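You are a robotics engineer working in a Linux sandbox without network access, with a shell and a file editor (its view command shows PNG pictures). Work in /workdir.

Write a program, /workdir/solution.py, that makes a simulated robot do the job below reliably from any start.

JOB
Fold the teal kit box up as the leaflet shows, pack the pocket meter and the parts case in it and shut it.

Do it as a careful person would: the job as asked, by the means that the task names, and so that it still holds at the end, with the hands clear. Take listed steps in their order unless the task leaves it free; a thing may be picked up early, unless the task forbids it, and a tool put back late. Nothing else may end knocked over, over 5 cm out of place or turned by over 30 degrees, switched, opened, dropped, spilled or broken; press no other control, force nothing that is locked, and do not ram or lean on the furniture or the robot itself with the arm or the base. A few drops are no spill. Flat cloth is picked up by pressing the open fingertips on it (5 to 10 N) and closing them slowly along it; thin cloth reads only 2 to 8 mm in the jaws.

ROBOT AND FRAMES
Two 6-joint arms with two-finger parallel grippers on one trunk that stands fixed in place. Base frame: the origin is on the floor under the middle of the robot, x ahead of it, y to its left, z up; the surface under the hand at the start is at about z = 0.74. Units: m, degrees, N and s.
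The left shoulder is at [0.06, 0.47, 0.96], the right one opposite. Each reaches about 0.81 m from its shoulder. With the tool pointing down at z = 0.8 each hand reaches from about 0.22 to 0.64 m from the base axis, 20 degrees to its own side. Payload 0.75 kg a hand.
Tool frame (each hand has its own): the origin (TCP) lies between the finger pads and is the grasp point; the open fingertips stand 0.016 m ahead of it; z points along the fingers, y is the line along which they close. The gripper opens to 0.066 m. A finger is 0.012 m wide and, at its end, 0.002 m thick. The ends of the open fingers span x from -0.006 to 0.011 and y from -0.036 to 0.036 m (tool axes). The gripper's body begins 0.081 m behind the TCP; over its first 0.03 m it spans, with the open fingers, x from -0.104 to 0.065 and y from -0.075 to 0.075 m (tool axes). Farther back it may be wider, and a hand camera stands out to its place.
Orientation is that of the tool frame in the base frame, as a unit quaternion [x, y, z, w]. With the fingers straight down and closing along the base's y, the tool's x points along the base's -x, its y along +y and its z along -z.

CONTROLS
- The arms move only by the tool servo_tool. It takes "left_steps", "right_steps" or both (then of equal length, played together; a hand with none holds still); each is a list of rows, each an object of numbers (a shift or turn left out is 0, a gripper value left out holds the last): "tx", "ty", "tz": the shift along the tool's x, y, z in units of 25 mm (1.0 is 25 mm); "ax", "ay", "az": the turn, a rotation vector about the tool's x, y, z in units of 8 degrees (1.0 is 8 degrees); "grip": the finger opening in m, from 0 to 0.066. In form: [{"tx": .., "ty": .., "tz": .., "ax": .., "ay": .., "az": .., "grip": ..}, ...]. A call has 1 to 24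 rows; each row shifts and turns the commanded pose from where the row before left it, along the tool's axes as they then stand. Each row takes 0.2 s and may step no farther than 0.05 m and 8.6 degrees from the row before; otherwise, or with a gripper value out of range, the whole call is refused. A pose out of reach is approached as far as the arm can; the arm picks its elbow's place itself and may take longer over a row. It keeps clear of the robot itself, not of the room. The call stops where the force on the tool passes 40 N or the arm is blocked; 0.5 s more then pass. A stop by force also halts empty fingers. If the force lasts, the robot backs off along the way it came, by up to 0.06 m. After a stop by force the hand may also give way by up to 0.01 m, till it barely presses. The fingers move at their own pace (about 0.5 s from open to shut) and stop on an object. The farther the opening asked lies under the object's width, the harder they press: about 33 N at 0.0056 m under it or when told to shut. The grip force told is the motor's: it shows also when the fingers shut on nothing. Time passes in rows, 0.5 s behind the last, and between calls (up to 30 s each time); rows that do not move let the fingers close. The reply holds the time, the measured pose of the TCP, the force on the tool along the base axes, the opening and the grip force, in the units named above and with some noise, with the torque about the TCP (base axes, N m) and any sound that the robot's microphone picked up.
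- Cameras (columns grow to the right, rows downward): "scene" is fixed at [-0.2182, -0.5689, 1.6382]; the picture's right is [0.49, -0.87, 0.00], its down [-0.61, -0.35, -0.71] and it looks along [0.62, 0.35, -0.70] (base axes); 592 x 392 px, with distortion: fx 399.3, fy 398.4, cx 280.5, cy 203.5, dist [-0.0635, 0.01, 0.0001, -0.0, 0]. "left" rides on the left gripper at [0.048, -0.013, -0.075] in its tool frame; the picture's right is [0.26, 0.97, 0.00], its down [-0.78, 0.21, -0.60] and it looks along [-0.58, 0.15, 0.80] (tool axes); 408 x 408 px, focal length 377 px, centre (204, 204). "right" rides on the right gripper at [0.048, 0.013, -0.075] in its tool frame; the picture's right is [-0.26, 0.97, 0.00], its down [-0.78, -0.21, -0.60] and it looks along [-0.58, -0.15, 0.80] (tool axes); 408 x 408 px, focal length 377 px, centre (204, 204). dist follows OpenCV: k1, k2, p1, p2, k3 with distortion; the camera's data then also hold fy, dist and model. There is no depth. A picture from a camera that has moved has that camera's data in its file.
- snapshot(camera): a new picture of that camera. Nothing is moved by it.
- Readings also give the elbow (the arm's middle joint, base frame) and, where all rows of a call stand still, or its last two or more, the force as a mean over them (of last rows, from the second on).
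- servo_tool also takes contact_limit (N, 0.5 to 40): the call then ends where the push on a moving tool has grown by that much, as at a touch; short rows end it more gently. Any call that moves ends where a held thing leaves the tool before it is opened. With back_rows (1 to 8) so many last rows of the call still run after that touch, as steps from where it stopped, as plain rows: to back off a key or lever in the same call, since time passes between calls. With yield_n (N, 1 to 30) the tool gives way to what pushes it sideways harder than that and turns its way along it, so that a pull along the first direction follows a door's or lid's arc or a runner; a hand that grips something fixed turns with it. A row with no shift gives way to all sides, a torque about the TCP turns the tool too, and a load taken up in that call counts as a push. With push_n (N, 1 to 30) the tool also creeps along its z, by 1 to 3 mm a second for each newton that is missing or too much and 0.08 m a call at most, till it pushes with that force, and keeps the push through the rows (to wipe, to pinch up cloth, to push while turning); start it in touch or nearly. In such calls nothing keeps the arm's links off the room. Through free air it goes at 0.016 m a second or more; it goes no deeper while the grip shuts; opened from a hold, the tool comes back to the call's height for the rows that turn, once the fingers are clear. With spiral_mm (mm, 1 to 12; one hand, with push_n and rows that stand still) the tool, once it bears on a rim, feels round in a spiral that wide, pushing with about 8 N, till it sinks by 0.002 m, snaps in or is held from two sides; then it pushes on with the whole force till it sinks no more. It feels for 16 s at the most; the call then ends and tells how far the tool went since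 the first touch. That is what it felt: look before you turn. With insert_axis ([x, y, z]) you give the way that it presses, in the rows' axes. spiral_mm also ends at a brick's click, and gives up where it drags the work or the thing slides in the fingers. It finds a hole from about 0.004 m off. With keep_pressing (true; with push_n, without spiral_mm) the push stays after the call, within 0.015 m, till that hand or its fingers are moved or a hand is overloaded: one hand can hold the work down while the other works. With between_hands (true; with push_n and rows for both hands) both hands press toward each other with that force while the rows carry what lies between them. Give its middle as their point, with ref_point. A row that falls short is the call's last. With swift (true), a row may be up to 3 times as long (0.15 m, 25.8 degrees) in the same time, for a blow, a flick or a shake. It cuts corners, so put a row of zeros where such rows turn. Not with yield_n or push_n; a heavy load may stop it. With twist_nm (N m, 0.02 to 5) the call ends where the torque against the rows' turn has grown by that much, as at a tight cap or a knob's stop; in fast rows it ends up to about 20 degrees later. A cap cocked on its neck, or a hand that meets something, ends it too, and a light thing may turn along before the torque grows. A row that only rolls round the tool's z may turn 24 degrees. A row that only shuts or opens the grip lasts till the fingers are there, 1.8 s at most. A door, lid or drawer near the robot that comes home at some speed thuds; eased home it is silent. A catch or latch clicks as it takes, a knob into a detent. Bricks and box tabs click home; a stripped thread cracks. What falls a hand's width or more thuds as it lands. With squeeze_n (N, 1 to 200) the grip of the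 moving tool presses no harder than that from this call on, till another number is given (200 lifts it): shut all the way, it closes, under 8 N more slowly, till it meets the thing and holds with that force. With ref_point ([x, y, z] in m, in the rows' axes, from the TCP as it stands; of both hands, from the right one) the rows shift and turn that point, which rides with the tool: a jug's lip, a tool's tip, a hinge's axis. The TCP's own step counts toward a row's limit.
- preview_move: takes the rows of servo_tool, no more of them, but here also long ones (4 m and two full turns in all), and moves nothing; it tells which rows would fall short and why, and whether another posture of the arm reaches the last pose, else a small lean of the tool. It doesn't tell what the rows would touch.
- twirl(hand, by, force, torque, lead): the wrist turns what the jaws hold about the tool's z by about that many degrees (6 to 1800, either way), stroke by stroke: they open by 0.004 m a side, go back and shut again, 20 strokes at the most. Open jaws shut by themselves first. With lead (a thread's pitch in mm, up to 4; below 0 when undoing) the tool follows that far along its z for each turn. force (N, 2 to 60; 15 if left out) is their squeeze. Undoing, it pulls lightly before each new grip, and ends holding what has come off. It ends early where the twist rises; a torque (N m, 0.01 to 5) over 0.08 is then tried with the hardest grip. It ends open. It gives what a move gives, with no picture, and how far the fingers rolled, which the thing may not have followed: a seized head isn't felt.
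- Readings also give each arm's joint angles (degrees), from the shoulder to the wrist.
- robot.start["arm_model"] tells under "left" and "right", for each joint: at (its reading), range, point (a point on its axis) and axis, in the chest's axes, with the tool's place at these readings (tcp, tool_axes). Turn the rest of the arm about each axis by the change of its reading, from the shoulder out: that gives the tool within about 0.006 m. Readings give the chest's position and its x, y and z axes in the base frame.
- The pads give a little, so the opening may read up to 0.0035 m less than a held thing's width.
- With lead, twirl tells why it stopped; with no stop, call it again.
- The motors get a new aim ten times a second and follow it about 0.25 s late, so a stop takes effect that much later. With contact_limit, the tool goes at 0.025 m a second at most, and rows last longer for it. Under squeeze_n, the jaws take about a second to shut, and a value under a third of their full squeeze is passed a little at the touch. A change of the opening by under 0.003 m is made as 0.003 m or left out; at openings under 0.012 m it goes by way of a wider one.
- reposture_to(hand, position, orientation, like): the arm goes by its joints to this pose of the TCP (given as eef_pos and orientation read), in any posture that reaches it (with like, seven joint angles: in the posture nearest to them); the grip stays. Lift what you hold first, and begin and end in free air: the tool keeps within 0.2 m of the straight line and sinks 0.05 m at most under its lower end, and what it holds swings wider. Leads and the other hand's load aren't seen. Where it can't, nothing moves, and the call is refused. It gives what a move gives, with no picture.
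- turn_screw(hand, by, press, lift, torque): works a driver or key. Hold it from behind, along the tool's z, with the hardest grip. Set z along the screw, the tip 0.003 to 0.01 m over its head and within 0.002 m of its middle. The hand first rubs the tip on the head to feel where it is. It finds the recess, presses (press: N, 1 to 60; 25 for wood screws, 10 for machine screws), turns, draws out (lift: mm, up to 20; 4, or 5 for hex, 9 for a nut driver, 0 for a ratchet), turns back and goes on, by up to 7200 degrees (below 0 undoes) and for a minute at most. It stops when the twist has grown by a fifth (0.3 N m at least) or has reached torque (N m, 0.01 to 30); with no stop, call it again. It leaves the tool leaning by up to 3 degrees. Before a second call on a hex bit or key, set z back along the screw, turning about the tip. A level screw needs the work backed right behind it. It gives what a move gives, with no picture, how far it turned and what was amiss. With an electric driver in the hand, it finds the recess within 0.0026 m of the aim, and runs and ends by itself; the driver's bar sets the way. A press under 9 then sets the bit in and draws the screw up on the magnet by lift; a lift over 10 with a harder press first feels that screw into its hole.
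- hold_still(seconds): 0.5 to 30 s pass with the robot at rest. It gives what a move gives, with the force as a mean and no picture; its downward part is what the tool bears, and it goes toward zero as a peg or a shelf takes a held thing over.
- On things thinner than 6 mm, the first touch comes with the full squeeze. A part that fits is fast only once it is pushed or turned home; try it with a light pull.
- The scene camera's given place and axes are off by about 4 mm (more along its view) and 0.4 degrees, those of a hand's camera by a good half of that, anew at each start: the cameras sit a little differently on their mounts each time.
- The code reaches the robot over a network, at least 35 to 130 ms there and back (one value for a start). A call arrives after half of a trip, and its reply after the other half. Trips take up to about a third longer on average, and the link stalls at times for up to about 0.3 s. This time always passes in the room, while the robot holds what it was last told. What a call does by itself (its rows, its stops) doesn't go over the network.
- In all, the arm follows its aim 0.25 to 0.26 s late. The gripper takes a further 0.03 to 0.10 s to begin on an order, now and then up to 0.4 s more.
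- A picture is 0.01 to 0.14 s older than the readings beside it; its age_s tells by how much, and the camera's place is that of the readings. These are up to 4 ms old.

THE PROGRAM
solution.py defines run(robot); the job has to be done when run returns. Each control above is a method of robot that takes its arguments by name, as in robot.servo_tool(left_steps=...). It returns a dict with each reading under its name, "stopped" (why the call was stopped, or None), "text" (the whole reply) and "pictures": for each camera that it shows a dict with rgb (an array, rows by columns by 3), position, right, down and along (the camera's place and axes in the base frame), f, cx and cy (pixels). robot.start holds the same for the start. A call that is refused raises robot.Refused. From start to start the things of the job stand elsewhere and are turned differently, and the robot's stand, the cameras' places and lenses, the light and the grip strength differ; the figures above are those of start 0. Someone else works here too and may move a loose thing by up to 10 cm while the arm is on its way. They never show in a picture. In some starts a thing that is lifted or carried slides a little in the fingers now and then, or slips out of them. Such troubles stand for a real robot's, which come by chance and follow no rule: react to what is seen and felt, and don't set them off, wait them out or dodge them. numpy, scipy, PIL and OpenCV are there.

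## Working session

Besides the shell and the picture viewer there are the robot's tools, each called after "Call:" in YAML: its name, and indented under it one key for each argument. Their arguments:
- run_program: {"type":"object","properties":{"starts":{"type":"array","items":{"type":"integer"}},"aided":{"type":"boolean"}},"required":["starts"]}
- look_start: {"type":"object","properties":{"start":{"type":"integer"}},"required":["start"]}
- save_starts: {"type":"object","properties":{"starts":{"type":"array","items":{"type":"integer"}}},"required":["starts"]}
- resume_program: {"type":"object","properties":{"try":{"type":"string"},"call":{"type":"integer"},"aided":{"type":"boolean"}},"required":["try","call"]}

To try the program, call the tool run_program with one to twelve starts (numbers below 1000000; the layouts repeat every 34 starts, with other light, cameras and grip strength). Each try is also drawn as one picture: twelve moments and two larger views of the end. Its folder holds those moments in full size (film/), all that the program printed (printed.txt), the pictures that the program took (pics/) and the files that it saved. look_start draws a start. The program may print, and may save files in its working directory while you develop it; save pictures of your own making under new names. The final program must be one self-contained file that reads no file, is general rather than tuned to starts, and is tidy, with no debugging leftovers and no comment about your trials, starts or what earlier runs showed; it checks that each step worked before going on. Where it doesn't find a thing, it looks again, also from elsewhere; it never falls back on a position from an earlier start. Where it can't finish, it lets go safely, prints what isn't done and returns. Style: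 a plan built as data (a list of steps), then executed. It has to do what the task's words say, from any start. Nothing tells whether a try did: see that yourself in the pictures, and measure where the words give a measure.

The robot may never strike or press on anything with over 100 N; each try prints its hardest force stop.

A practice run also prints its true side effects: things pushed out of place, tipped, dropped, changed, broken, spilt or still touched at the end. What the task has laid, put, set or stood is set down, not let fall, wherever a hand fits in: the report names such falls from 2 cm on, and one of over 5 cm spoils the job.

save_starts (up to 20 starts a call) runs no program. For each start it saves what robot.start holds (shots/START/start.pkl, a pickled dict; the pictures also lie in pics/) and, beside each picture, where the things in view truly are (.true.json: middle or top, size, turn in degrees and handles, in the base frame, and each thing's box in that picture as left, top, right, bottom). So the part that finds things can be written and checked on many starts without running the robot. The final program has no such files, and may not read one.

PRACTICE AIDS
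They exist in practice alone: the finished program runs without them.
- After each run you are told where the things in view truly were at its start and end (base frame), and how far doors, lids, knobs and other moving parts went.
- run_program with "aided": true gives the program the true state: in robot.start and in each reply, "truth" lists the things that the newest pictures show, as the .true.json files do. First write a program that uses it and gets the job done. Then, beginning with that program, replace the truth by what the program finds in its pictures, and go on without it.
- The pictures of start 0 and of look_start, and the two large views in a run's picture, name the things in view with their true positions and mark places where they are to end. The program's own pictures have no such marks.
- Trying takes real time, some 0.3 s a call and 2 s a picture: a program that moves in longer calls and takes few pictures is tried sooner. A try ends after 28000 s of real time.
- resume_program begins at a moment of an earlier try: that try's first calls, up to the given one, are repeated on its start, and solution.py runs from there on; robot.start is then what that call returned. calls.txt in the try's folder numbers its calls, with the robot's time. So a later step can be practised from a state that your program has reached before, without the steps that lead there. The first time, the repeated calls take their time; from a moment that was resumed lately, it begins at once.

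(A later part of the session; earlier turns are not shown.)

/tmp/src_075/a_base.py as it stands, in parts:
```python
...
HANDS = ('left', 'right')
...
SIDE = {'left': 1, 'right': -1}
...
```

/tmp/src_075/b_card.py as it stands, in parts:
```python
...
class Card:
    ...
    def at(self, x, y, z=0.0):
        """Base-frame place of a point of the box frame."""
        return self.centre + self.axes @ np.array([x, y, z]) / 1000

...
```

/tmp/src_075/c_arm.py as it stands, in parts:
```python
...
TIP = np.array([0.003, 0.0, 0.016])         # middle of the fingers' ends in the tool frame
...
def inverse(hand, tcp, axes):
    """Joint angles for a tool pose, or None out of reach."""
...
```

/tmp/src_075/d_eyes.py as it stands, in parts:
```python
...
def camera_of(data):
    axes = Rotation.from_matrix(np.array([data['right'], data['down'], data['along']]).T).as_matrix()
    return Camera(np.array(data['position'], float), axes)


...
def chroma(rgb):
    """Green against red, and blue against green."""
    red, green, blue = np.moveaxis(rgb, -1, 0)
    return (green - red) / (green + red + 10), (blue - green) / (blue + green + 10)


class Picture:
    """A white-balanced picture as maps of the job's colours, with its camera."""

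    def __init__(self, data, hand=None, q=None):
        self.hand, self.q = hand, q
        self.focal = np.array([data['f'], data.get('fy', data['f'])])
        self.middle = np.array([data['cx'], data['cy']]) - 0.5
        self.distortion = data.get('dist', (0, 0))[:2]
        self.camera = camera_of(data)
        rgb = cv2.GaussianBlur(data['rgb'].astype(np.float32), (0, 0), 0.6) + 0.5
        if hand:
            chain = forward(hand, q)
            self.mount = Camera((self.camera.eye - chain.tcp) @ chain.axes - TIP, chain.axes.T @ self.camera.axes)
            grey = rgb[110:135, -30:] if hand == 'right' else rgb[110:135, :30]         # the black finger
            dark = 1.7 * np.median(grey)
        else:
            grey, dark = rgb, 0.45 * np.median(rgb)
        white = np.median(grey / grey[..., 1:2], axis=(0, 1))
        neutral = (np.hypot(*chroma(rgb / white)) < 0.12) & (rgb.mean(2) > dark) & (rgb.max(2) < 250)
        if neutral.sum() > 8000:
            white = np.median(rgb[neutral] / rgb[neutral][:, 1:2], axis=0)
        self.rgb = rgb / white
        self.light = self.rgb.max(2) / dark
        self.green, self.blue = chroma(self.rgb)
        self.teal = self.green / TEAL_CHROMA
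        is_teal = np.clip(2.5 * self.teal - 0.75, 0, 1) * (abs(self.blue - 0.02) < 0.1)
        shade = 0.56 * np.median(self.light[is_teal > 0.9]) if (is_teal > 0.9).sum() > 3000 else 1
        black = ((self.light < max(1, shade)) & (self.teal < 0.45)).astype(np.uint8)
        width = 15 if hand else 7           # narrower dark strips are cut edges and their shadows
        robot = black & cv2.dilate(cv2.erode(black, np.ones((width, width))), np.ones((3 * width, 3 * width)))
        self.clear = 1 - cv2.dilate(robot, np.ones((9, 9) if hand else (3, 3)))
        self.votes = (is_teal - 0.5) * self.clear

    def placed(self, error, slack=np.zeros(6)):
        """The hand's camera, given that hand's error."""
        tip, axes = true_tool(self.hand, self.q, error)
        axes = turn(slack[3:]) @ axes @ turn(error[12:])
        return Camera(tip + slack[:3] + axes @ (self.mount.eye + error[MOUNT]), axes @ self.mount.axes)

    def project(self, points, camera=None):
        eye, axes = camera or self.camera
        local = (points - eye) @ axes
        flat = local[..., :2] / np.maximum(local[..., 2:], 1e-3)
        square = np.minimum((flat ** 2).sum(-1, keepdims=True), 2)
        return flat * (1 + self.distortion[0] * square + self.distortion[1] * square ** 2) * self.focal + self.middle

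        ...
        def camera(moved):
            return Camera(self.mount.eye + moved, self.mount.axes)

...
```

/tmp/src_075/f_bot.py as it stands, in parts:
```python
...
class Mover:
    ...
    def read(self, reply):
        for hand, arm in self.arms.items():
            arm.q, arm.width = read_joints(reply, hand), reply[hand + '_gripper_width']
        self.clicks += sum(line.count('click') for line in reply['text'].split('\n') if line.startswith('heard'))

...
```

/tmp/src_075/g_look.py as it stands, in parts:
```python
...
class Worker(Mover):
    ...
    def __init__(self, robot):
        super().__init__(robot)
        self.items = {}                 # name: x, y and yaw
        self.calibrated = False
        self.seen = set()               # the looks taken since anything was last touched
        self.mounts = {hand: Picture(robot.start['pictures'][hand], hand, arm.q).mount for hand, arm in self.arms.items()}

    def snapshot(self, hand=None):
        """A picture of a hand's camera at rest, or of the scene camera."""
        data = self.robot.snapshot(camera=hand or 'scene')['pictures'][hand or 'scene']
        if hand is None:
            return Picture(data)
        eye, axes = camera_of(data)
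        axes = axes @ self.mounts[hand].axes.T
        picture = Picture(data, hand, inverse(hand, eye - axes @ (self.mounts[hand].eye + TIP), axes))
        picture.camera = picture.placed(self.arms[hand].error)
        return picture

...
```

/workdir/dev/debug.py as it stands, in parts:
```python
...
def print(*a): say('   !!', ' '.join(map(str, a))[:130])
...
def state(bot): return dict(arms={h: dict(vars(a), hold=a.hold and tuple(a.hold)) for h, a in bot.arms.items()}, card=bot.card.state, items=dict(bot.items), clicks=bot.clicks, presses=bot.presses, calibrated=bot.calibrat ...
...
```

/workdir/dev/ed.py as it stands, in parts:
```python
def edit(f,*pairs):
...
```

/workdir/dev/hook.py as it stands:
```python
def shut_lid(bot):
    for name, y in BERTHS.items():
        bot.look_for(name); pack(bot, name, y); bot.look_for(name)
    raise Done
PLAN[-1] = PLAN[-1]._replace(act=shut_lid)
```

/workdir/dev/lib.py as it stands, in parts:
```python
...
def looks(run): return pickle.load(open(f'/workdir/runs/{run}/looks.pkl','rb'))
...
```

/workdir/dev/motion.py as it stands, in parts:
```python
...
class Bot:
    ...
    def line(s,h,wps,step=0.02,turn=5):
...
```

View /workdir/view/a.png

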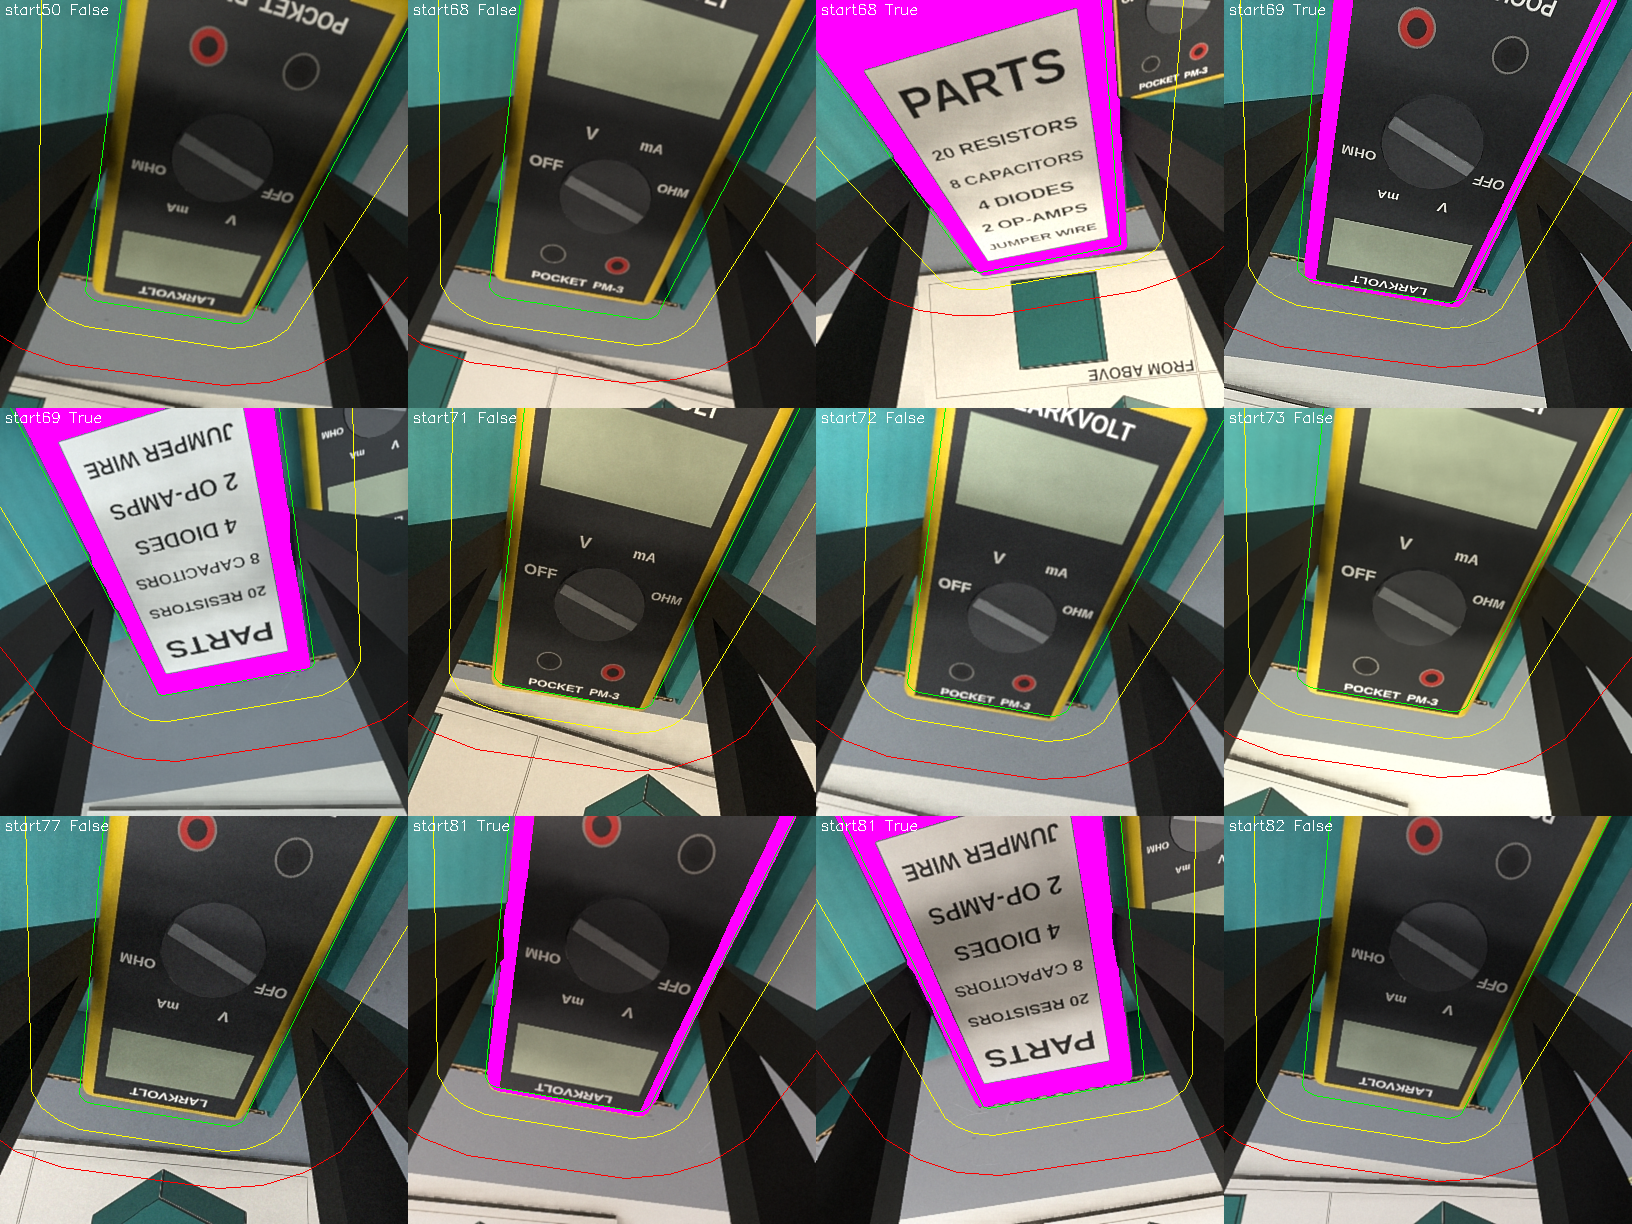

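```bash
cd /workdir && cat > dev/patch.py <<'E'
import glob,pickle,sys,re,numpy as np,cv2
held=pickle.load(open('/tmp/inhand.pkl','rb')); keys={(d,l['n']) for d,l,n in held}
out=[]
for hand in ('left','right'):
    A=[l['data']['rgb'].max(2) for d,l,n in held if l['hand']==hand]
    B=[]
    for d in sorted(glob.glob('/workdir/runs/075_start*')):
        B+=[l['data']['rgb'].max(2) for l in pickle.load(open(d+'/looks.pkl','rb')) if l['kind']=='snap' and l['hand']==hand and (d[-7:],l['n']) not in keys]
    print(hand,len(A),len(B))
    a=np.percentile(A,97,axis=0); b=np.percentile(B,97,axis=0)
    for im in (a,b,np.maximum(a,b)):
        im=cv2.cvtColor(im.astype(np.uint8),cv2.COLOR_GRAY2BGR)
        x0,x1=(0,30) if hand=='left' else (378,407)
        cv2.rectangle(im,(x0,110),(x1,135),(0,0,255),1)
        for y in range(0,408,50): cv2.line(im,(200,y),(208,y),(0,255,0)); cv2.putText(im,str(y),(210,y+4),0,0.35,(0,255,0))
        out.append(im)
cv2.imwrite('/workdir/view/a.png',np.vstack([np.hstack(out[:3]),np.hstack(out[3:])]))
E
python3 dev/patch.py
```

```text
left 60 691
right 14 330
```

View /workdir/view/a.png

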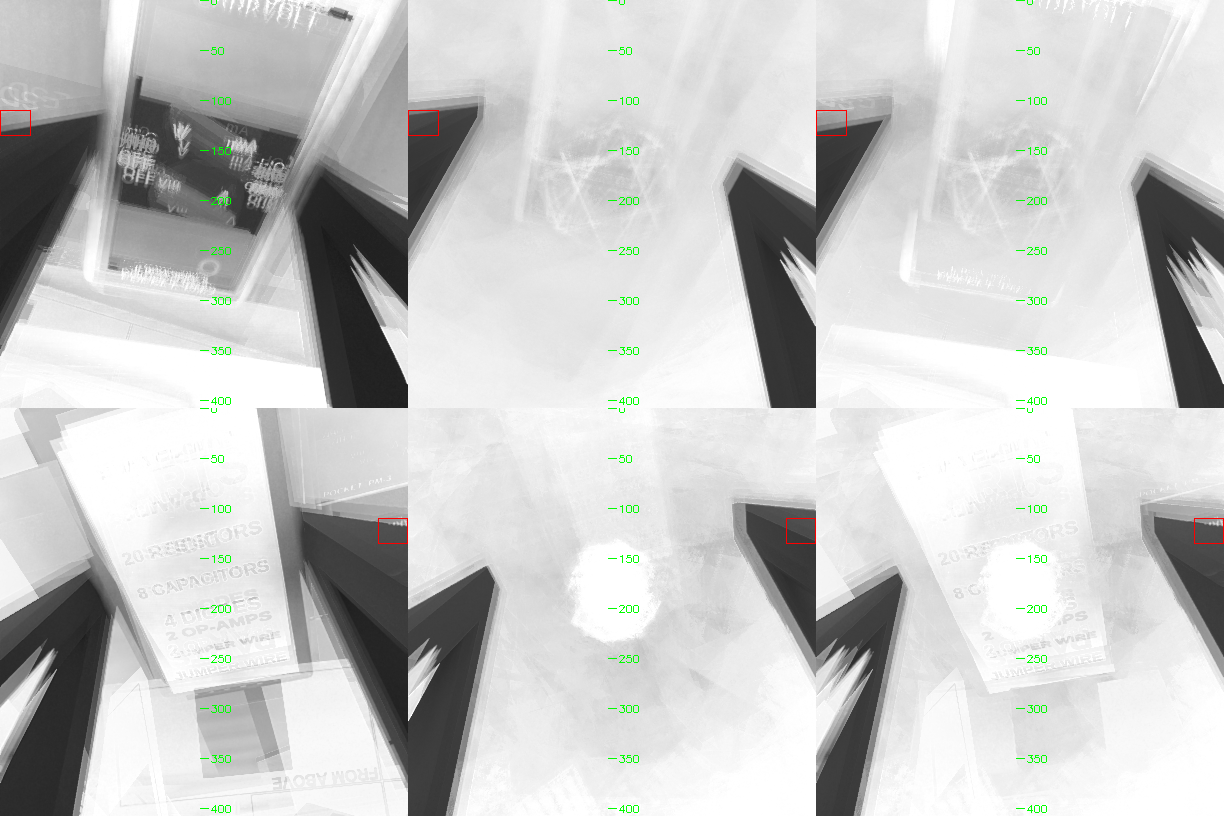

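```bash
cd /workdir && cat > dev/patch2.py <<'E'
import glob,pickle,sys,re,numpy as np,cv2
held=pickle.load(open('/tmp/inhand.pkl','rb')); keys={(d,l['n']) for d,l,n in held}
np.set_printoptions(precision=3,suppress=True)
R={}
for d in sorted(glob.glob('/workdir/runs/075_start*')):
    for l in pickle.load(open(d+'/looks.pkl','rb')):
        if l['kind']!='snap' or not l['hand']: continue
        rgb=cv2.GaussianBlur(l['data']['rgb'].astype(np.float32),(0,0),0.6)+.5
        if l['hand']=='right': rgb=rgb[:,::-1]
        o=[]
        for r0,r1,c in ((110,135,30),(135,160,30),(140,165,20)):
            g=rgb[r0:r1,:c]; w=np.median(g/g[...,1:2],axis=(0,1)); o+=[np.median(g),w[0],w[2]]
        R.setdefault((l['hand'],(d[-7:],l['n']) in keys),[]).append(o)
for k,v in R.items():
    v=np.array(v); print(k,len(v))
    for j in (1,2):
        print('  ratio dark',np.percentile(v[:,3*j]/v[:,0],[0,2,25,50,75,98,100]),'dr',np.percentile(v[:,3*j+1]-v[:,1],[0,2,50,98,100]),'db',np.percentile(v[:,3*j+2]-v[:,2],[0,2,50,98,100]))
E
python3 dev/patch2.py
```

```text
('left', False) 691
  ratio dark [0.451 0.584 0.802 0.95  0.995 1.436 1.938] dr [-0.295 -0.184 -0.007  0.075  0.143] db [-0.095 -0.042 -0.002  0.026  0.04 ]
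  ratio dark [0.291 0.441 0.781 0.932 0.989 1.419 2.029] dr [-0.295 -0.191 -0.008  0.131  0.406] db [-0.093 -0.046 -0.001  0.028  0.039]
('right', False) 330
  ratio dark [0.463 0.512 0.866 0.962 0.985 1.079 1.499] dr [-0.385 -0.265 -0.004  0.223  0.264] db [-0.132 -0.079 -0.004  0.054  0.101]
  ratio dark [0.461 0.507 0.855 0.946 0.976 1.074 1.494] dr [-0.384 -0.262 -0.005  0.226  0.265] db [-0.133 -0.083 -0.004  0.053  0.098]
('right', True) 14
  ratio dark [0.819 0.831 0.88  0.9   0.92  0.962 0.969] dr [-0.054 -0.049  0.002  0.024  0.024] db [-0.016 -0.016 -0.001  0.054  0.066]
  ratio dark [0.787 0.804 0.866 0.881 0.902 1.013 1.039] dr [-0.057 -0.053  0.002  0.092  0.116] db [-0.02  -0.019 -0.002  0.061  0.073]
('left', True) 60
  ratio dark [0.242 0.248 0.788 0.881 0.893 0.926 0.93 ] dr [-0.006  0.002  0.019  0.281  0.282] db [-0.095 -0.083 -0.013  0.001  0.001]
  ratio dark [0.235 0.243 0.785 0.869 0.882 0.912 0.92 ] dr [-0.007  0.002  0.023  0.279  0.282] db [-0.091 -0.082 -0.013 -0.002 -0.001]
```

```bash
cd /workdir && cat > dev/patch3.py <<'E'
import glob,pickle,sys,re,numpy as np,cv2
held=pickle.load(open('/tmp/inhand.pkl','rb')); keys={(d,l['n']) for d,l,n in held}
np.set_printoptions(precision=2,suppress=True)
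R=[]
for d in sorted(glob.glob('/workdir/runs/075_start*')):
    for l in pickle.load(open(d+'/looks.pkl','rb')):
        if l['kind']!='snap' or not l['hand'] or (d[-7:],l['n']) in keys: continue
        rgb=cv2.GaussianBlur(l['data']['rgb'].astype(np.float32),(0,0),0.6)+.5
        if l['hand']=='right': rgb=rgb[:,::-1]
        o=[]
        for r0,r1,c in ((110,135,30),(135,160,30)):
            g=rgb[r0:r1,:c]; w=np.median(g/g[...,1:2],axis=(0,1)); o+=[np.median(g),w[0],w[2]]
        R.append((abs(o[4]-o[1]),np.array(o),d[-7:],l,rgb))
R.sort(key=lambda r:-r[0]); ims=[]; seen={}
for _,o,d,l,rgb in R:
    if seen.get((d,l['hand']),0)>=2: continue
    seen[d,l['hand']]=seen.get((d,l['hand']),0)+1
    print(d,l['n'],l['hand'],l['step'],o)
    im=np.clip((rgb[60:260,:200,::-1]/255)**0.6*255,0,255).astype(np.uint8).copy(); cv2.rectangle(im,(0,50),(30,75),(0,0,255)); cv2.rectangle(im,(0,75),(30,100),(0,255,0)); ims.append(im)
    if len(ims)==12: break
cv2.imwrite('/workdir/view/a.png',np.vstack([np.hstack(ims[:6]),np.hstack(ims[6:])]))
E
python3 dev/patch3.py
```

```text
start83 35 right find the blank [65.94  1.01  0.96 30.56  0.62  0.98]
start83 40 right find the blank [68.33  1.01  0.97 31.89  0.64  0.98]
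start73 40 right find the blank [83.77  1.03  0.91 41.62  0.68  0.92]
start71 19 left find the blank [61.02  1.04  0.88 27.51  0.75  0.88]
start73 253 right fold in the far back ear [68.55  1.03  0.91 36.86  0.76  0.9 ]
start77 29 right find the blank [36.87  0.88  0.96 26.32  0.62  0.98]
start87 124 right put the parts case out of the way [49.15  0.82  0.99 44.33  1.09  0.91]
start87 389 right pack the parts case [50.75  0.83  0.99 46.53  1.08  0.9 ]
start71 207 left fold in the far front ear [49.23  1.07  0.88 32.32  0.83  0.88]
start69 85 right put the parts case out of the way [46.29  0.81  1.   42.55  1.05  0.93]
start69 72 right put the parts case out of the way [48.36  0.76  1.01 45.56  0.99  0.97]
start77 34 right find the blank [38.69  0.93  0.97 30.53  0.73  0.98]
```

View /workdir/view/a.png

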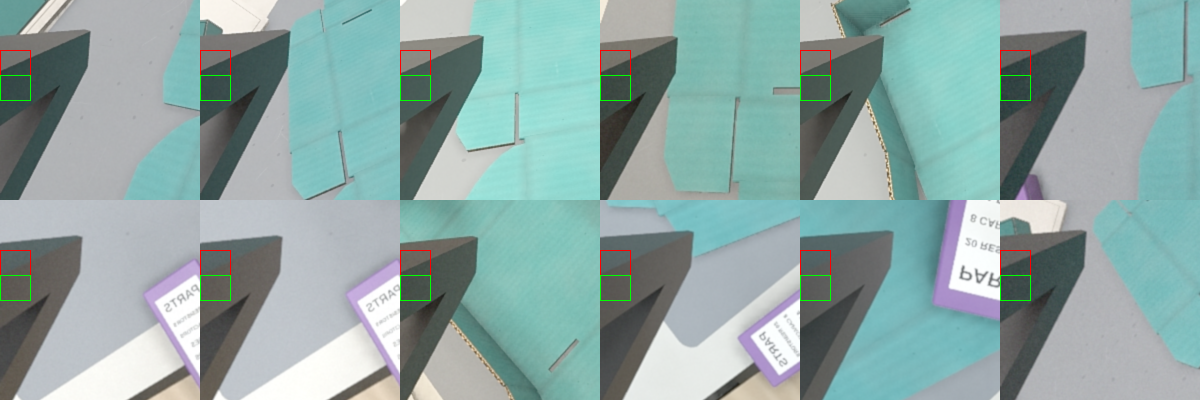

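```bash
cd /workdir && cat > dev/patch4.py <<'E'
import glob,pickle,sys,re
exec(''.join(open(f).read() for f in sorted(glob.glob('/workdir/src/[a-j]_*.py'))))
held=pickle.load(open('/tmp/inhand.pkl','rb')); keys={(d,l['n']) for d,l,n in held}
np.set_printoptions(precision=2,suppress=True)
for d in sorted(glob.glob('/workdir/runs/075_start*')):
    R={'left':[],'right':[]}
    for l in pickle.load(open(d+'/looks.pkl','rb')):
        if l['kind']!='snap' or not l['hand'] or (d[-7:],l['n']) in keys: continue
        p=Picture(l['data'],l['hand'],l['q']); raw=cv2.GaussianBlur(l['data']['rgb'].astype(np.float32),(0,0),0.6)+.5
        w=raw[200,200]/p.rgb[200,200]; dark=p.rgb.max(2)[200,200]/p.light[200,200]
        R[l['hand']].append([w[0],w[2],dark])
    for h,v in R.items():
        v=np.array(v); print(d[-7:],h[0],len(v),'r',np.percentile(v[:,0],[0,5,50,95,100]),'b',np.percentile(v[:,1],[0,5,50,95,100]),'dark',np.percentile(v[:,2],[0,5,50,95,100]).round())
E
python3 dev/patch4.py
```

```text
start50 l 58 r [0.97 0.97 0.98 0.99 1.  ] b [0.93 0.98 0.99 0.99 0.99] dark [ 24.  31.  73. 104. 124.]
start50 r 25 r [1.02 1.02 1.03 1.2  1.2 ] b [0.77 0.78 0.97 0.97 0.97] dark [41. 43. 57. 71. 78.]
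start68 l 54 r [1.   1.   1.   1.05 1.05] b [0.91 0.91 0.99 0.99 0.99] dark [47. 50. 64. 81. 84.]
start68 r 27 r [0.99 0.99 1.   1.04 1.04] b [0.91 0.92 0.98 0.98 0.98] dark [53. 55. 63. 80. 82.]
start69 l 44 r [0.71 0.95 0.95 1.   1.01] b [0.94 0.95 1.02 1.03 1.03] dark [60. 62. 74. 92. 94.]
start69 r 31 r [0.91 0.92 0.92 0.97 0.97] b [0.97 0.98 1.06 1.06 1.07] dark [ 68.  74.  91. 114. 117.]
start71 l 61 r [1.02 1.02 1.02 1.07 1.07] b [0.87 0.87 0.94 0.94 0.94] dark [ 43.  55.  75. 104. 105.]
start71 r 28 r [0.78 1.02 1.02 1.15 1.19] b [0.77 0.81 0.95 0.96 0.96] dark [45. 49. 63. 81. 95.]
start72 l 63 r [0.96 0.96 0.96 1.01 1.01] b [0.95 0.95 1.03 1.03 1.03] dark [ 56.  59.  94. 127. 139.]
start72 r 23 r [0.53 0.58 0.99 0.99 1.04] b [0.92 0.97 1.01 1.01 1.01] dark [51. 55. 62. 74. 76.]
start73 l 66 r [0.74 0.98 0.98 1.   1.01] b [0.9  0.93 0.96 0.97 0.97] dark [ 57.  64.  81. 104. 112.]
start73 r 27 r [0.99 0.99 0.99 0.99 0.99] b [0.96 0.96 0.96 0.97 0.97] dark [ 73.  80. 104. 139. 142.]
start77 l 62 r [0.96 0.96 0.96 1.01 1.01] b [0.96 0.96 1.04 1.04 1.05] dark [ 45.  52.  73.  97. 106.]
start77 r 31 r [0.98 0.98 0.99 1.04 1.04] b [0.95 0.95 1.03 1.03 1.03] dark [59. 61. 67. 86. 89.]
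start81 l 49 r [1.02 1.02 1.02 1.06 1.06] b [0.94 0.94 1.01 1.01 1.01] dark [46. 55. 74. 93. 98.]
start81 r 30 r [0.78 0.88 1.   1.1  1.17] b [0.81 0.88 1.02 1.02 1.02] dark [51. 55. 64. 84. 87.]
start82 l 62 r [0.97 0.97 0.97 1.02 1.02] b [0.96 0.96 1.05 1.05 1.05] dark [ 36.  46.  80. 121. 124.]
start82 r 26 r [0.53 0.98 0.98 1.03 1.03] b [0.96 0.96 1.04 1.04 1.04] dark [52. 56. 69. 88. 94.]
start83 l 62 r [0.96 0.96 0.96 1.01 1.01] b [0.97 0.97 1.04 1.05 1.05] dark [ 42.  46.  74.  91. 106.]
start83 r 26 r [0.98 0.98 0.98 1.   1.04] b [0.96 1.01 1.02 1.02 1.02] dark [ 57.  60.  81. 111. 116.]
start86 l 60 r [0.98 0.99 0.99 0.99 1.01] b [0.97 0.99 1.   1.   1.01] dark [45. 48. 61. 71. 82.]
start86 r 25 r [0.51 0.6  0.96 1.01 1.12] b [0.87 0.99 1.07 1.08 1.08] dark [48. 53. 60. 82. 86.]
start87 l 50 r [0.52 0.99 0.99 1.04 1.04] b [0.94 0.94 1.01 1.02 1.02] dark [44. 46. 59. 78. 79.]
start87 r 31 r [0.95 0.95 0.95 1.05 1.1 ] b [0.86 0.92 1.05 1.05 1.05] dark [ 40.  50.  85. 106. 139.]
```

```bash
cd /workdir && cat > dev/patch5.py <<'E'
import glob,pickle,sys,re
exec(''.join(open(f).read() for f in sorted(glob.glob('/workdir/src/[a-j]_*.py'))))
held=pickle.load(open('/tmp/inhand.pkl','rb')); keys={(d,l['n']) for d,l,n in held}
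np.set_printoptions(precision=2,suppress=True); ims=[]
for d in sorted(glob.glob('/workdir/runs/075_start*')):
    for l in pickle.load(open(d+'/looks.pkl','rb')):
        if l['kind']!='snap' or not l['hand'] or (d[-7:],l['n']) in keys: continue
        p=Picture(l['data'],l['hand'],l['q']); raw=cv2.GaussianBlur(l['data']['rgb'].astype(np.float32),(0,0),0.6)+.5
        w=raw[200,200]/p.rgb[200,200]
        if w[0]<0.85 or w[0]>1.13:
            print(d[-7:],l['n'],l['hand'],l['step'],w); ims.append(cv2.resize(l['data']['rgb'][...,::-1],(200,200),interpolation=cv2.INTER_AREA))
ims=(ims+[ims[0]*0]*18)[:18]
cv2.imwrite('/workdir/view/a.png',np.vstack([np.hstack(ims[i:i+6]) for i in (0,6,12)]))
E
python3 dev/patch5.py
```

```text
start50 50 right put the parts case out of the way [1.2  1.   0.78]
start50 65 right put the parts case out of the way [1.2  1.   0.78]
start50 67 right put the parts case out of the way [1.2  1.   0.77]
start50 88 right put the parts case out of the way [1.14 1.   0.87]
start69 12 left find the blank [0.71 1.   0.97]
start71 28 right find the blank [0.78 1.   0.89]
start71 48 right put the parts case out of the way [1.19 1.   0.77]
start71 62 right put the parts case out of the way [1.19 1.   0.77]
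start72 35 right find the blank [0.53 1.   0.97]
start72 40 right find the blank [0.53 1.   0.97]
start73 19 left find the blank [0.76 1.   0.9 ]
start73 25 left find the blank [0.74 1.   0.91]
start81 29 right find the blank [0.78 1.   0.96]
start81 36 right find the blank [0.78 1.   0.96]
start81 66 right put the parts case out of the way [1.17 1.   0.82]
start81 68 right put the parts case out of the way [1.15 1.   0.81]
start82 30 right find the blank [0.53 1.   1.  ]
start86 36 right find the blank [0.51 1.   1.04]
start86 41 right find the blank [0.52 1.   1.04]
start87 18 left find the blank [0.52 1.   0.98]
```

View /workdir/view/a.png

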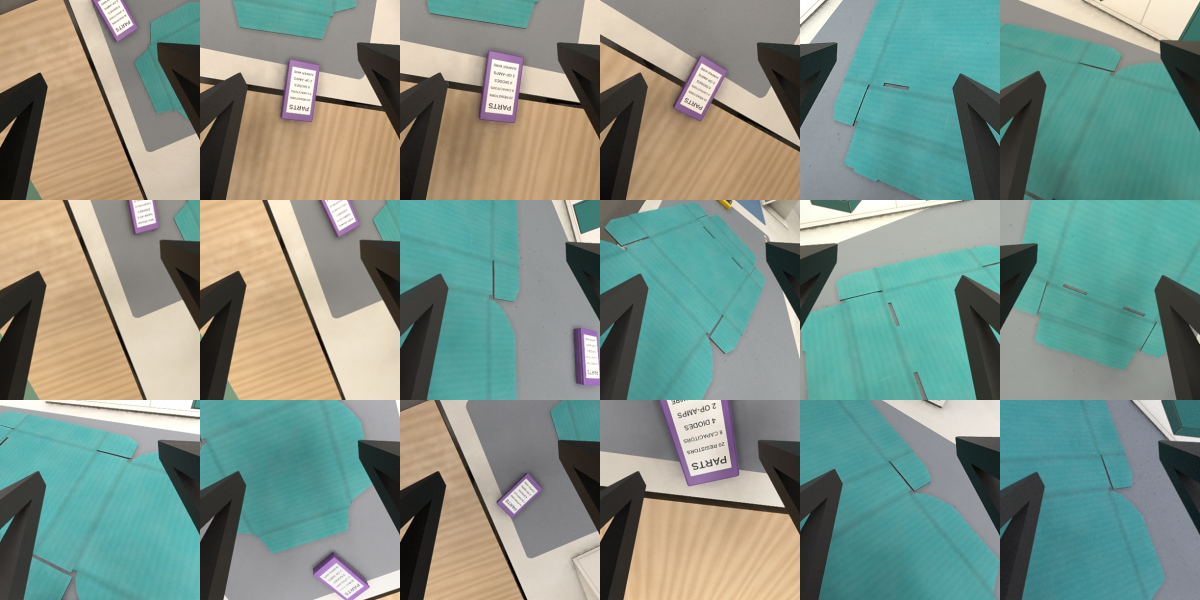

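```bash
cd /workdir && python3 - <<'E'
exec(open('/workdir/dev/ed.py').read())
edit('d_eyes.py',
("""    \"\"\"A white-balanced picture as maps of the job's colours, with its camera.\"\"\"

    def __init__(self, data, hand=None, q=None):
""","""    \"\"\"A picture as maps of the job's colours, with its camera; whites collects that camera's colour of grey things.\"\"\"

    def __init__(self, data, whites, hand=None, q=None, width=0.066):
"""),
("""            grey = rgb[110:135, -30:] if hand == 'right' else rgb[110:135, :30]         # the black finger
            dark = 1.7 * np.median(grey)
        else:
            grey, dark = rgb, 0.45 * np.median(rgb)
        white = np.median(grey / grey[..., 1:2], axis=(0, 1))
        neutral = (np.hypot(*chroma(rgb / white)) < 0.12) & (rgb.mean(2) > dark) & (rgb.max(2) < 250)
        if neutral.sum() > 8000:
            white = np.median(rgb[neutral] / rgb[neutral][:, 1:2], axis=0)
        self.rgb = rgb / white
        self.light = self.rgb.max(2) / dark
        self.green, self.blue = chroma(self.rgb)
""","""            top = round(209 - 1500 * width)             # the black finger sinks in the picture as it shuts
            dark = 1.7 * np.median(rgb[top:top + 25, ::SIDE[hand]][:, :30])
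        else:
            dark = 0.45 * np.median(rgb)
        neutral = (np.hypot(*chroma(rgb / np.median(whites or 1, axis=0 if whites else None))) < 0.12) & (rgb.mean(2) > dark) & (rgb.max(2) < 250)
        if neutral.sum() > 8000:
            whites.append(np.median(rgb[neutral] / rgb[neutral][:, 1:2], axis=0))
        rgb /= np.median(whites or [1], axis=0)
        self.light = rgb.max(2) / dark
        self.green, self.blue = chroma(rgb)
"""),
("np.median(whites or 1, axis=0 if whites else None)","np.median(whites or [1], axis=0)"),
("""        width = 15 if hand else 7           # narrower dark strips are cut edges and their shadows
        robot = black & cv2.dilate(cv2.erode(black, np.ones((width, width))), np.ones((3 * width, 3 * width)))
""","""        size = 15 if hand else 7            # narrower dark strips are cut edges and their shadows
        robot = black & cv2.dilate(cv2.erode(black, np.ones((size, size))), np.ones((3 * size, 3 * size)))
"""))
edit('g_look.py',
("""        self.mounts = {hand: Picture(robot.start['pictures'][hand], hand, arm.q).mount for hand, arm in self.arms.items()}
""","""        self.whites = {camera: [] for camera in (*HANDS, 'scene')}
        self.mounts = {hand: Picture(robot.start['pictures'][hand], [], hand, arm.q).mount for hand, arm in self.arms.items()}
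"""),
("""            return Picture(data)
        eye, axes = camera_of(data)
        axes = axes @ self.mounts[hand].axes.T
        picture = Picture(data, hand, inverse(hand, eye - axes @ (self.mounts[hand].eye + TIP), axes))
""","""            return Picture(data, self.whites['scene'])
        eye, axes = camera_of(data)
        axes = axes @ self.mounts[hand].axes.T
        q = inverse(hand, eye - axes @ (self.mounts[hand].eye + TIP), axes)
        picture = Picture(data, self.whites[hand], hand, q, self.arms[hand].width)
"""))
E
grep -n "\.rgb" src/*.py dev/debug.py dev/fake.py dev/hook.py; nproc
cat > dev/cmpwhite.py <<'E'
import glob,pickle,sys,re,os
os.environ['OMP_NUM_THREADS']='1'; os.environ['OPENBLAS_NUM_THREADS']='1'
from multiprocessing import Pool
def load(d):
    g={}; exec(''.join(open(f).read() for f in sorted(glob.glob(d+'/[a-j]_*.py'))),g); return g
O,N=load('/tmp/src_075'),load('/workdir/src'); import numpy as np, cv2; cv2.setNumThreads(1)
held=pickle.load(open('/tmp/inhand.pkl','rb')); keys={(d,l['n']) for d,l,n in held}
def one(d):
    W={h:[] for h in ('left','right',None)}; rows=[]; pics={}
    for l in pickle.load(open(d+'/looks.pkl','rb')):
        if l['kind']=='snap':
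            h=l['hand']; ld=(d[-7:],l['n']) in keys and '075' in d
            pn=N['Picture'](l['data'],W[h],h,l['q'],0.051 if ld else 0.066); po=O['Picture'](l['data'],h,l['q'])
            if h:
                pn.camera=pn.placed(l['error']); po.camera=po.placed(l['error']); pics={'o':po,'n':pn}
            name='pocket meter' if 'meter' in l['step'] else 'parts case' if 'case' in l['step'] else None
            t=l['truth'].get(name)
            if ld:
                c=N['Card'](l['card'])
                if l['step'].startswith('pack'): rows.append(('held',d[-11:],l['n'],N['lies_at'](pn,name,(*c.at(0,N['BERTHS'][name])[:2],c.yaw+90),0.014,0.075)))
            elif h and t:
                e=[]
                for g,p in ((O,po),(N,pn)):
                    f=g['fit_item'](p,name); e.append(np.nan if f is None else np.linalg.norm(f[:2]-t['centre'][:2])*1000)
                rows.append(('item',d[-11:],l['n'],*e))
            elif not h:
                c=N['Card'](l['card']); e=[]
                for g,p in ((O,po),(N,pn)):
                    pts,sg=g['silhouette'](g['Card'](np.r_[l['box'],l['card'][3:]]),p.camera.eye); e.append(2*g['sample'](p.votes,p.project(pts),0,0)@sg/len(sg))
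                    for nm in N['ITEMS']:
                        b=g['item_blobs'](p,nm); tt=l['truth'].get(nm); e.append(min([np.linalg.norm(x[0][:2]-tt['centre'][:2])*1000 for x in b[:2]],default=999) if tt else np.nan)
                rows.append(('scene',d[-11:],l['n'],*e,*np.median(W[None] or [[1,1,1]],axis=0)))
        elif l['angles'] and l['box'] is not None:
            e=[]
            for g,p in ((O,pics['o']),(N,pics['n'])):
                s=g['track'](p,l['error'],g['Card'](l['card']),l['scans']); mv={n for sc in l['scans'] for a in sc for n in a}
                e+=[s.share,np.linalg.norm(s.card.state[:2]-l['box'][:2])*1000,max([abs(s.card[n]-l['angles'][n]) for n in mv if n in l['angles']],default=0)]
            rows.append(('track',d[-11:],l['n'],*e))
    return rows
if __name__=='__main__':
    with Pool(os.cpu_count()) as p: R=sum(p.map(one,sorted(glob.glob('/workdir/runs/075_start*'))),[])
    pickle.dump(R,open('/tmp/cmpwhite.pkl','wb')); np.set_printoptions(precision=2,suppress=True,linewidth=200)
    print('held',[r[3] for r in R if r[0]=='held'].count(True),'of',len([r for r in R if r[0]=='held']))
    a=np.array([r[3:] for r in R if r[0]=='item']); print('item',len(a),np.isfinite(a).sum(0),np.nanpercentile(a,[50,90,99,100],axis=0).T)
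    for r in R:
        if r[0]=='scene': print(r[1:3],np.array(r[3:]))
    a=np.array([r[3:] for r in R if r[0]=='track']); print('track',len(a)); print(np.percentile(a,[0,2,10,50,90,98,100],axis=0))
E
time python3 dev/cmpwhite.py
```

```text
2
Still running in the background as job /tmp/bash_jobs.1000/ff1a7f66e2f2 (pid 12722).
```

```bash
cat /tmp/bash_jobs.1000/ff1a7f66e2f2/stdout /tmp/bash_jobs.1000/ff1a7f66e2f2/stderr
```

```text
2
held 55 of 55
item 410 [175 172] [[4.28 7.47 8.87 9.16]
 [4.21 7.4  8.83 9.11]]
('075_start50', 5) [ 0.98 18.79  3.69  0.98 18.79  3.7   0.97  1.    0.97]
('075_start50', 41) [ 0.95 19.24  3.76  0.95 18.79  3.76  0.97  1.    0.97]
('075_start50', 44) [ 0.98 18.79  3.52  0.98 18.79  3.52  0.97  1.    0.97]
('075_start68', 5) [ 0.68 43.12 44.76  0.68 43.12 44.76  1.03  1.    0.89]
('075_start68', 41) [ 0.68 43.12 42.65  0.68 43.12 42.65  1.03  1.    0.89]
('075_start68', 44) [ 0.67 43.12 42.87  0.67 43.12 42.87  1.03  1.    0.89]
('075_start69', 5) [ 0.83 23.43 11.18  0.83 23.43 11.18  1.    1.    0.95]
('075_start69', 42) [ 0.83 23.37  3.39  0.83 23.37  3.39  1.    1.    0.95]
('075_start69', 45) [ 0.83 24.03 11.18  0.83 24.03 11.18  1.    1.    0.95]
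('075_start71', 5) [ 0.89 15.52  4.93  0.89 15.52  4.93  1.09  1.    0.88]
('075_start71', 38) [ 0.83 16.14  4.84  0.83 16.14  4.94  1.09  1.    0.88]
('075_start71', 42) [ 0.89 16.39  5.03  0.89 15.57  5.03  1.09  1.    0.87]
('075_start71', 201) [ 0.95 15.81 33.29  0.95 15.81 33.29  1.09  1.    0.87]
('075_start72', 5) [ 0.55 12.17  7.83  0.55 12.17  7.83  1.01  1.    0.96]
('075_start72', 45) [ 0.54 12.17  7.36  0.54 12.17  7.36  1.01  1.    0.96]
('075_start72', 48) [ 0.54 12.17 11.77  0.54 12.17 11.77  1.01  1.    0.96]
('075_start73', 5) [ 0.3   6.34 15.13  0.3   6.34 15.13  1.01  1.    0.95]
('075_start73', 47) [ 0.3   6.34 15.13  0.3   6.34 15.13  1.01  1.    0.95]
('075_start73', 50) [ 0.3   6.34 14.1   0.3   6.34 14.1   1.01  1.    0.95]
('075_start77', 5) [ 0.64 54.58 17.12  0.65 54.58 17.12  1.05  1.    0.97]
('075_start77', 41) [ 0.34 62.32 17.25  0.33 62.32 17.25  1.05  1.    0.97]
('075_start77', 44) [ 0.41 38.77 17.25  0.41 38.42 17.25  1.05  1.    0.97]
('075_start81', 5) [ 0.75 38.01  9.62  0.75 38.01  9.62  1.02  1.    0.95]
('075_start81', 39) [ 0.55 38.01  9.52  0.55 38.01  9.52  1.03  1.    0.95]
('075_start81', 42) [ 0.65 39.17  9.43  0.65 39.17  9.24  1.02  1.    0.95]
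('075_start81', 223) [ 0.53 38.01  9.    0.53 38.01  9.    1.03  1.    0.95]
('075_start82', 5) [  0.65 999.     9.72   0.65 999.     9.72   1.04   1.     0.93]
('075_start82', 40) [  0.56 999.    11.22   0.56 999.    11.22   1.04   1.     0.93]
('075_start82', 43) [ 0.59 27.79 11.54  0.59 27.79 11.54  1.04  1.    0.93]
('075_start83', 5) [ 0.54 31.28  1.17  0.54 31.28  1.17  0.98  1.    1.  ]
('075_start83', 47) [ 0.8  14.55  1.17  0.8  14.55  1.17  0.98  1.    1.  ]
('075_start83', 50) [ 0.67 43.42  1.35  0.67 43.42  1.35  0.98  1.    1.  ]
('075_start86', 5) [ 0.46 30.36  7.93  0.46 30.36  7.93  1.03  1.    0.94]
('075_start86', 47) [ 0.7  30.01  7.71  0.7  30.01  7.71  1.03  1.    0.94]
('075_start86', 50) [  0.63 999.     7.93   0.63 999.     7.93   1.03   1.     0.94]
('075_start87', 5) [ 0.51 22.35 15.33  0.51 22.35 15.33  1.01  1.    0.96]
('075_start87', 47) [ 0.5  22.48 12.75  0.5  22.48 12.75  1.01  1.    0.96]
('075_start87', 50) [ 0.5  22.35 15.4   0.5  22.35 15.4   1.01  1.    0.96]
track 533
[[ 0.78  0.66  0.    0.78  0.66  0.  ]
 [ 0.84  1.09  0.    0.84  1.09  0.  ]
 [ 0.89  1.71  0.    0.89  1.71  0.  ]
 [ 0.95  3.75  0.67  0.95  3.75  0.67]
 [ 0.98  5.47  2.33  0.98  5.48  2.35]
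 [ 0.99  6.84 12.69  0.99  6.84 12.69]
 [ 1.    9.14 26.8   1.    9.14 26.8 ]]

real	12m30.168s
user	23m52.802s
sys	0m6.199s
```

```bash
cd /workdir && python3 - <<'E'
import pickle,numpy as np
R=pickle.load(open('/tmp/cmpwhite.pkl','rb'))
for r in R:
    if r[0]=='item' and np.isfinite(r[3])!=np.isfinite(r[4]): print(r)
for r in R:
    if r[0]=='track' and max(r[5],r[8])>8: print(r[1:3],np.round(r[3:],2))
E
sed -n 10,24p runs/075_start77/out.txt; cat dev/mkgrasp.py
```

```text
('item', '075_start50', 65, nan, np.float64(1.950305875310812))
('item', '075_start77', 367, np.float64(7.341766761994195), nan)
('item', '075_start77', 399, np.float64(7.119060158051694), nan)
('item', '075_start77', 415, np.float64(6.527561044812932), nan)
('item', '075_start77', 431, np.float64(7.0587231273057265), nan)
('item', '075_start77', 447, np.float64(7.0869981904488535), nan)
('item', '075_start77', 463, np.float64(6.6290286008414006), nan)
('item', '075_start81', 66, nan, np.float64(2.6765288719552953))
('item', '075_start87', 56, nan, np.float64(1.5572966830403385))
('075_start50', 113) [ 0.94  4.85 11.06  0.94  4.85 11.06]
('075_start50', 162) [ 0.97  2.72 13.65  0.97  2.72 13.65]
('075_start68', 106) [ 0.96  1.89 15.    0.96  1.89 15.  ]
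('075_start68', 114) [ 0.97  3.18 26.8   0.97  3.18 26.8 ]
('075_start68', 163) [ 0.99  0.66 12.36  0.99  0.66 12.36]
('075_start69', 131) [ 0.95  4.97 17.86  0.95  4.97 17.86]
('075_start69', 173) [ 0.98  3.81 10.64  0.98  3.81 10.64]
('075_start71', 140) [0.96 4.7  9.89 0.96 4.7  9.89]
('075_start71', 182) [ 0.98  4.43 13.2   0.98  4.43 13.2 ]
('075_start72', 117) [ 0.96  3.67 14.16  0.96  3.67 14.16]
('075_start72', 166) [ 0.98  2.67 13.21  0.98  2.67 13.21]
('075_start73', 153) [ 0.97  2.81 16.59  0.97  2.81 16.59]
('075_start77', 191) [ 0.98  3.56 12.84  0.98  3.56 12.84]
('075_start81', 146) [ 0.98  4.7  11.56  0.98  4.7  11.56]
('075_start82', 130) [ 0.94  8.62 12.47  0.94  8.62 12.47]
('075_start82', 172) [ 0.97  5.73 13.24  0.97  5.73 13.24]
('075_start83', 138) [0.95 3.14 8.9  0.95 3.14 8.9 ]
('075_start83', 180) [ 0.97  4.41 13.74  0.97  4.41 13.74]
('075_start86', 120) [ 0.93  3.51 11.36  0.93  3.51 11.36]
('075_start87', 141) [0.93 2.73 8.05 0.93 2.73 8.05]
('075_start87', 149) [ 0.9   2.71 11.44  0.9   2.71 11.44]
('075_start87', 197) [ 0.96  1.72 12.6   0.97  1.72 12.6 ]
3 #47 126s put the pocket meter out of the way
   act #47
   found pocket meter #64 [517 405] 0 err [-1.7 5.0] 0 z 0.748 tilt 0
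4 #64 150s put the parts case out of the way
   found parts case #67 [448 -275] 36 err [5.9 4.3] -0 z 0.748 tilt 0
   act #67
   !! put the parts case out of the way: the parts case is no longer where it was seen
   found parts case #78 [372 -336] 36 err [4.8 2.7] 1 z 0.748 tilt 0
5 #78 170s slide the blank within reach
   look #81 0.99 pose [326 52] -26.9 err [1.9 3.6] 0.1 
   act #81
   look #95 0.97 pose [398 105] -1.4 err [1.6 4.3] 0.6 
6 #95 214s put the pocket meter out of the way
   found pocket meter #97 [517 406] 0 err [-1.6 5.9] 0 z 0.748 tilt 0
7 #97 216s put the parts case out of the way
import pickle,glob,numpy as np
exec(''.join(open(f).read() for f in sorted(glob.glob('/workdir/src/[a-j]_*.py'))))
out=[]
for d in sorted(glob.glob('/workdir/runs/0[56]*_start*')):
    try: L=pickle.load(open(d+'/looks.pkl','rb'))
    except Exception: continue
    pose={}
    for l in L:
        if l['kind']!='snap' or not l['hand'] or 'truth' not in l: continue
        name=next((n for n in ITEMS if n in l['step']),None)
        if not name: continue
        p=Picture(l['data'],l['hand'],l['q']); p.camera=p.placed(l['error'])
        if p.camera.eye[2]<TABLE+0.2:
            if name in pose: out.append(dict(run=d[14:],n=l['n'],name=name,pose=pose[name][0],was=pose[name][1],now=l['truth'].get(name),data=l['data'],hand=l['hand'],q=l['q'],error=l['error']))
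        else:
            f=fit_item(p,name)
            if f is not None and np.linalg.norm(p.project(np.r_[f[:2],TABLE])-204)<90: pose[name]=f,l['truth'].get(name)
pickle.dump(out,open('/tmp/grasp.pkl','wb')); print(len(out))
for o in out:
    m=np.linalg.norm(np.subtract(o['was']['centre'],o['now']['centre']))
    if m>0.003: print(o['run'],o['n'],o['name'],round(m,3),o['was']['yaw'],o['now']['yaw'])
```

```bash
cd /workdir && sed -n 102,110p runs/075_start77/out.txt; cat > dev/t1.py <<'E'
import glob,pickle
def load(d):
    g={}; exec(''.join(open(f).read() for f in sorted(glob.glob(d+'/[a-j]_*.py'))),g); return g
O,N=load('/tmp/src_075'),load('/workdir/src'); import numpy as np, cv2
W={h:[] for h in ('left','right',None)}; ims=[]
for l in pickle.load(open('/workdir/runs/075_start77/looks.pkl','rb')):
    if l['kind']!='snap': continue
    h=l['hand']; pn=N['Picture'](l['data'],W[h],h,l['q'])
    if l['n'] in (367,383):
        po=O['Picture'](l['data'],h,l['q'])
        for g,p in ((O,po),(N,pn)):
            p.camera=p.placed(l['error']); im=l['data']['rgb'][...,::-1].copy(); px=g['item_pixels'](p,'pocket meter'); im[px[:,1],px[:,0]]=(255,0,255); ims.append(im)
            print(g['fit_item'](p,'pocket meter'), [b[0] for b in g['item_blobs'](p,'pocket meter')])
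        print(np.median(W[h],axis=0),W[h][-1])
cv2.imwrite('/workdir/view/a.png',np.hstack(ims))
E
python3 dev/t1.py
```

```text
26 #361 996s pack the pocket meter
   look #365 0.92 pose [369 24] -0.4 err [2.9 4.1] 0.6 fw=87/89 wt=92/90 iw=90 bw=7? lid=12/10 fl=79/81 fs=90 fwg=90/88 ffe=90 fbe=88 ns=90 nwg=90 nfe=92? nbe=90
   found pocket meter #367 [517 407] 0 err [-2.1 7.0] 0 z 0.748 tilt 0
   act #367
   !! pack the pocket meter: the pocket meter has shifted in the fingers
   look #381 0.94 pose [368 23] -0.7 err [1.5 2.8] 0.3 fw=86/89 wt=92/90 iw=90 bw=7? lid=12 fl=79/81 fs=90 fwg=91/88 ffe=90 fbe=88 ns=90 nwg=90 nfe=92? nbe=90
   found pocket meter #383 [517 406] -0 err [-1.5 6.2] -0 z 0.748 tilt 0
   act #383
   !! pack the pocket meter: the pocket meter has shifted in the fingers
[0.51692033 0.40704106 0.02103094] [array([ 0.51600003,  0.40800004, -0.        ])]
None [array([ 0.52200002,  0.40000008, -0.        ])]
[0.9605059 1.        1.0418752] [1.003211  1.        0.9693394]
[ 0.51650684  0.40621874 -0.018082  ] [array([ 0.51600003,  0.40600007, -0.        ])]
[0.51660305 0.40611767 0.1994875 ] [array([ 0.51600003,  0.40600007, -0.        ])]
[0.9609627 1.        1.041646 ] [1.0069278 1.        0.9657631]
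```

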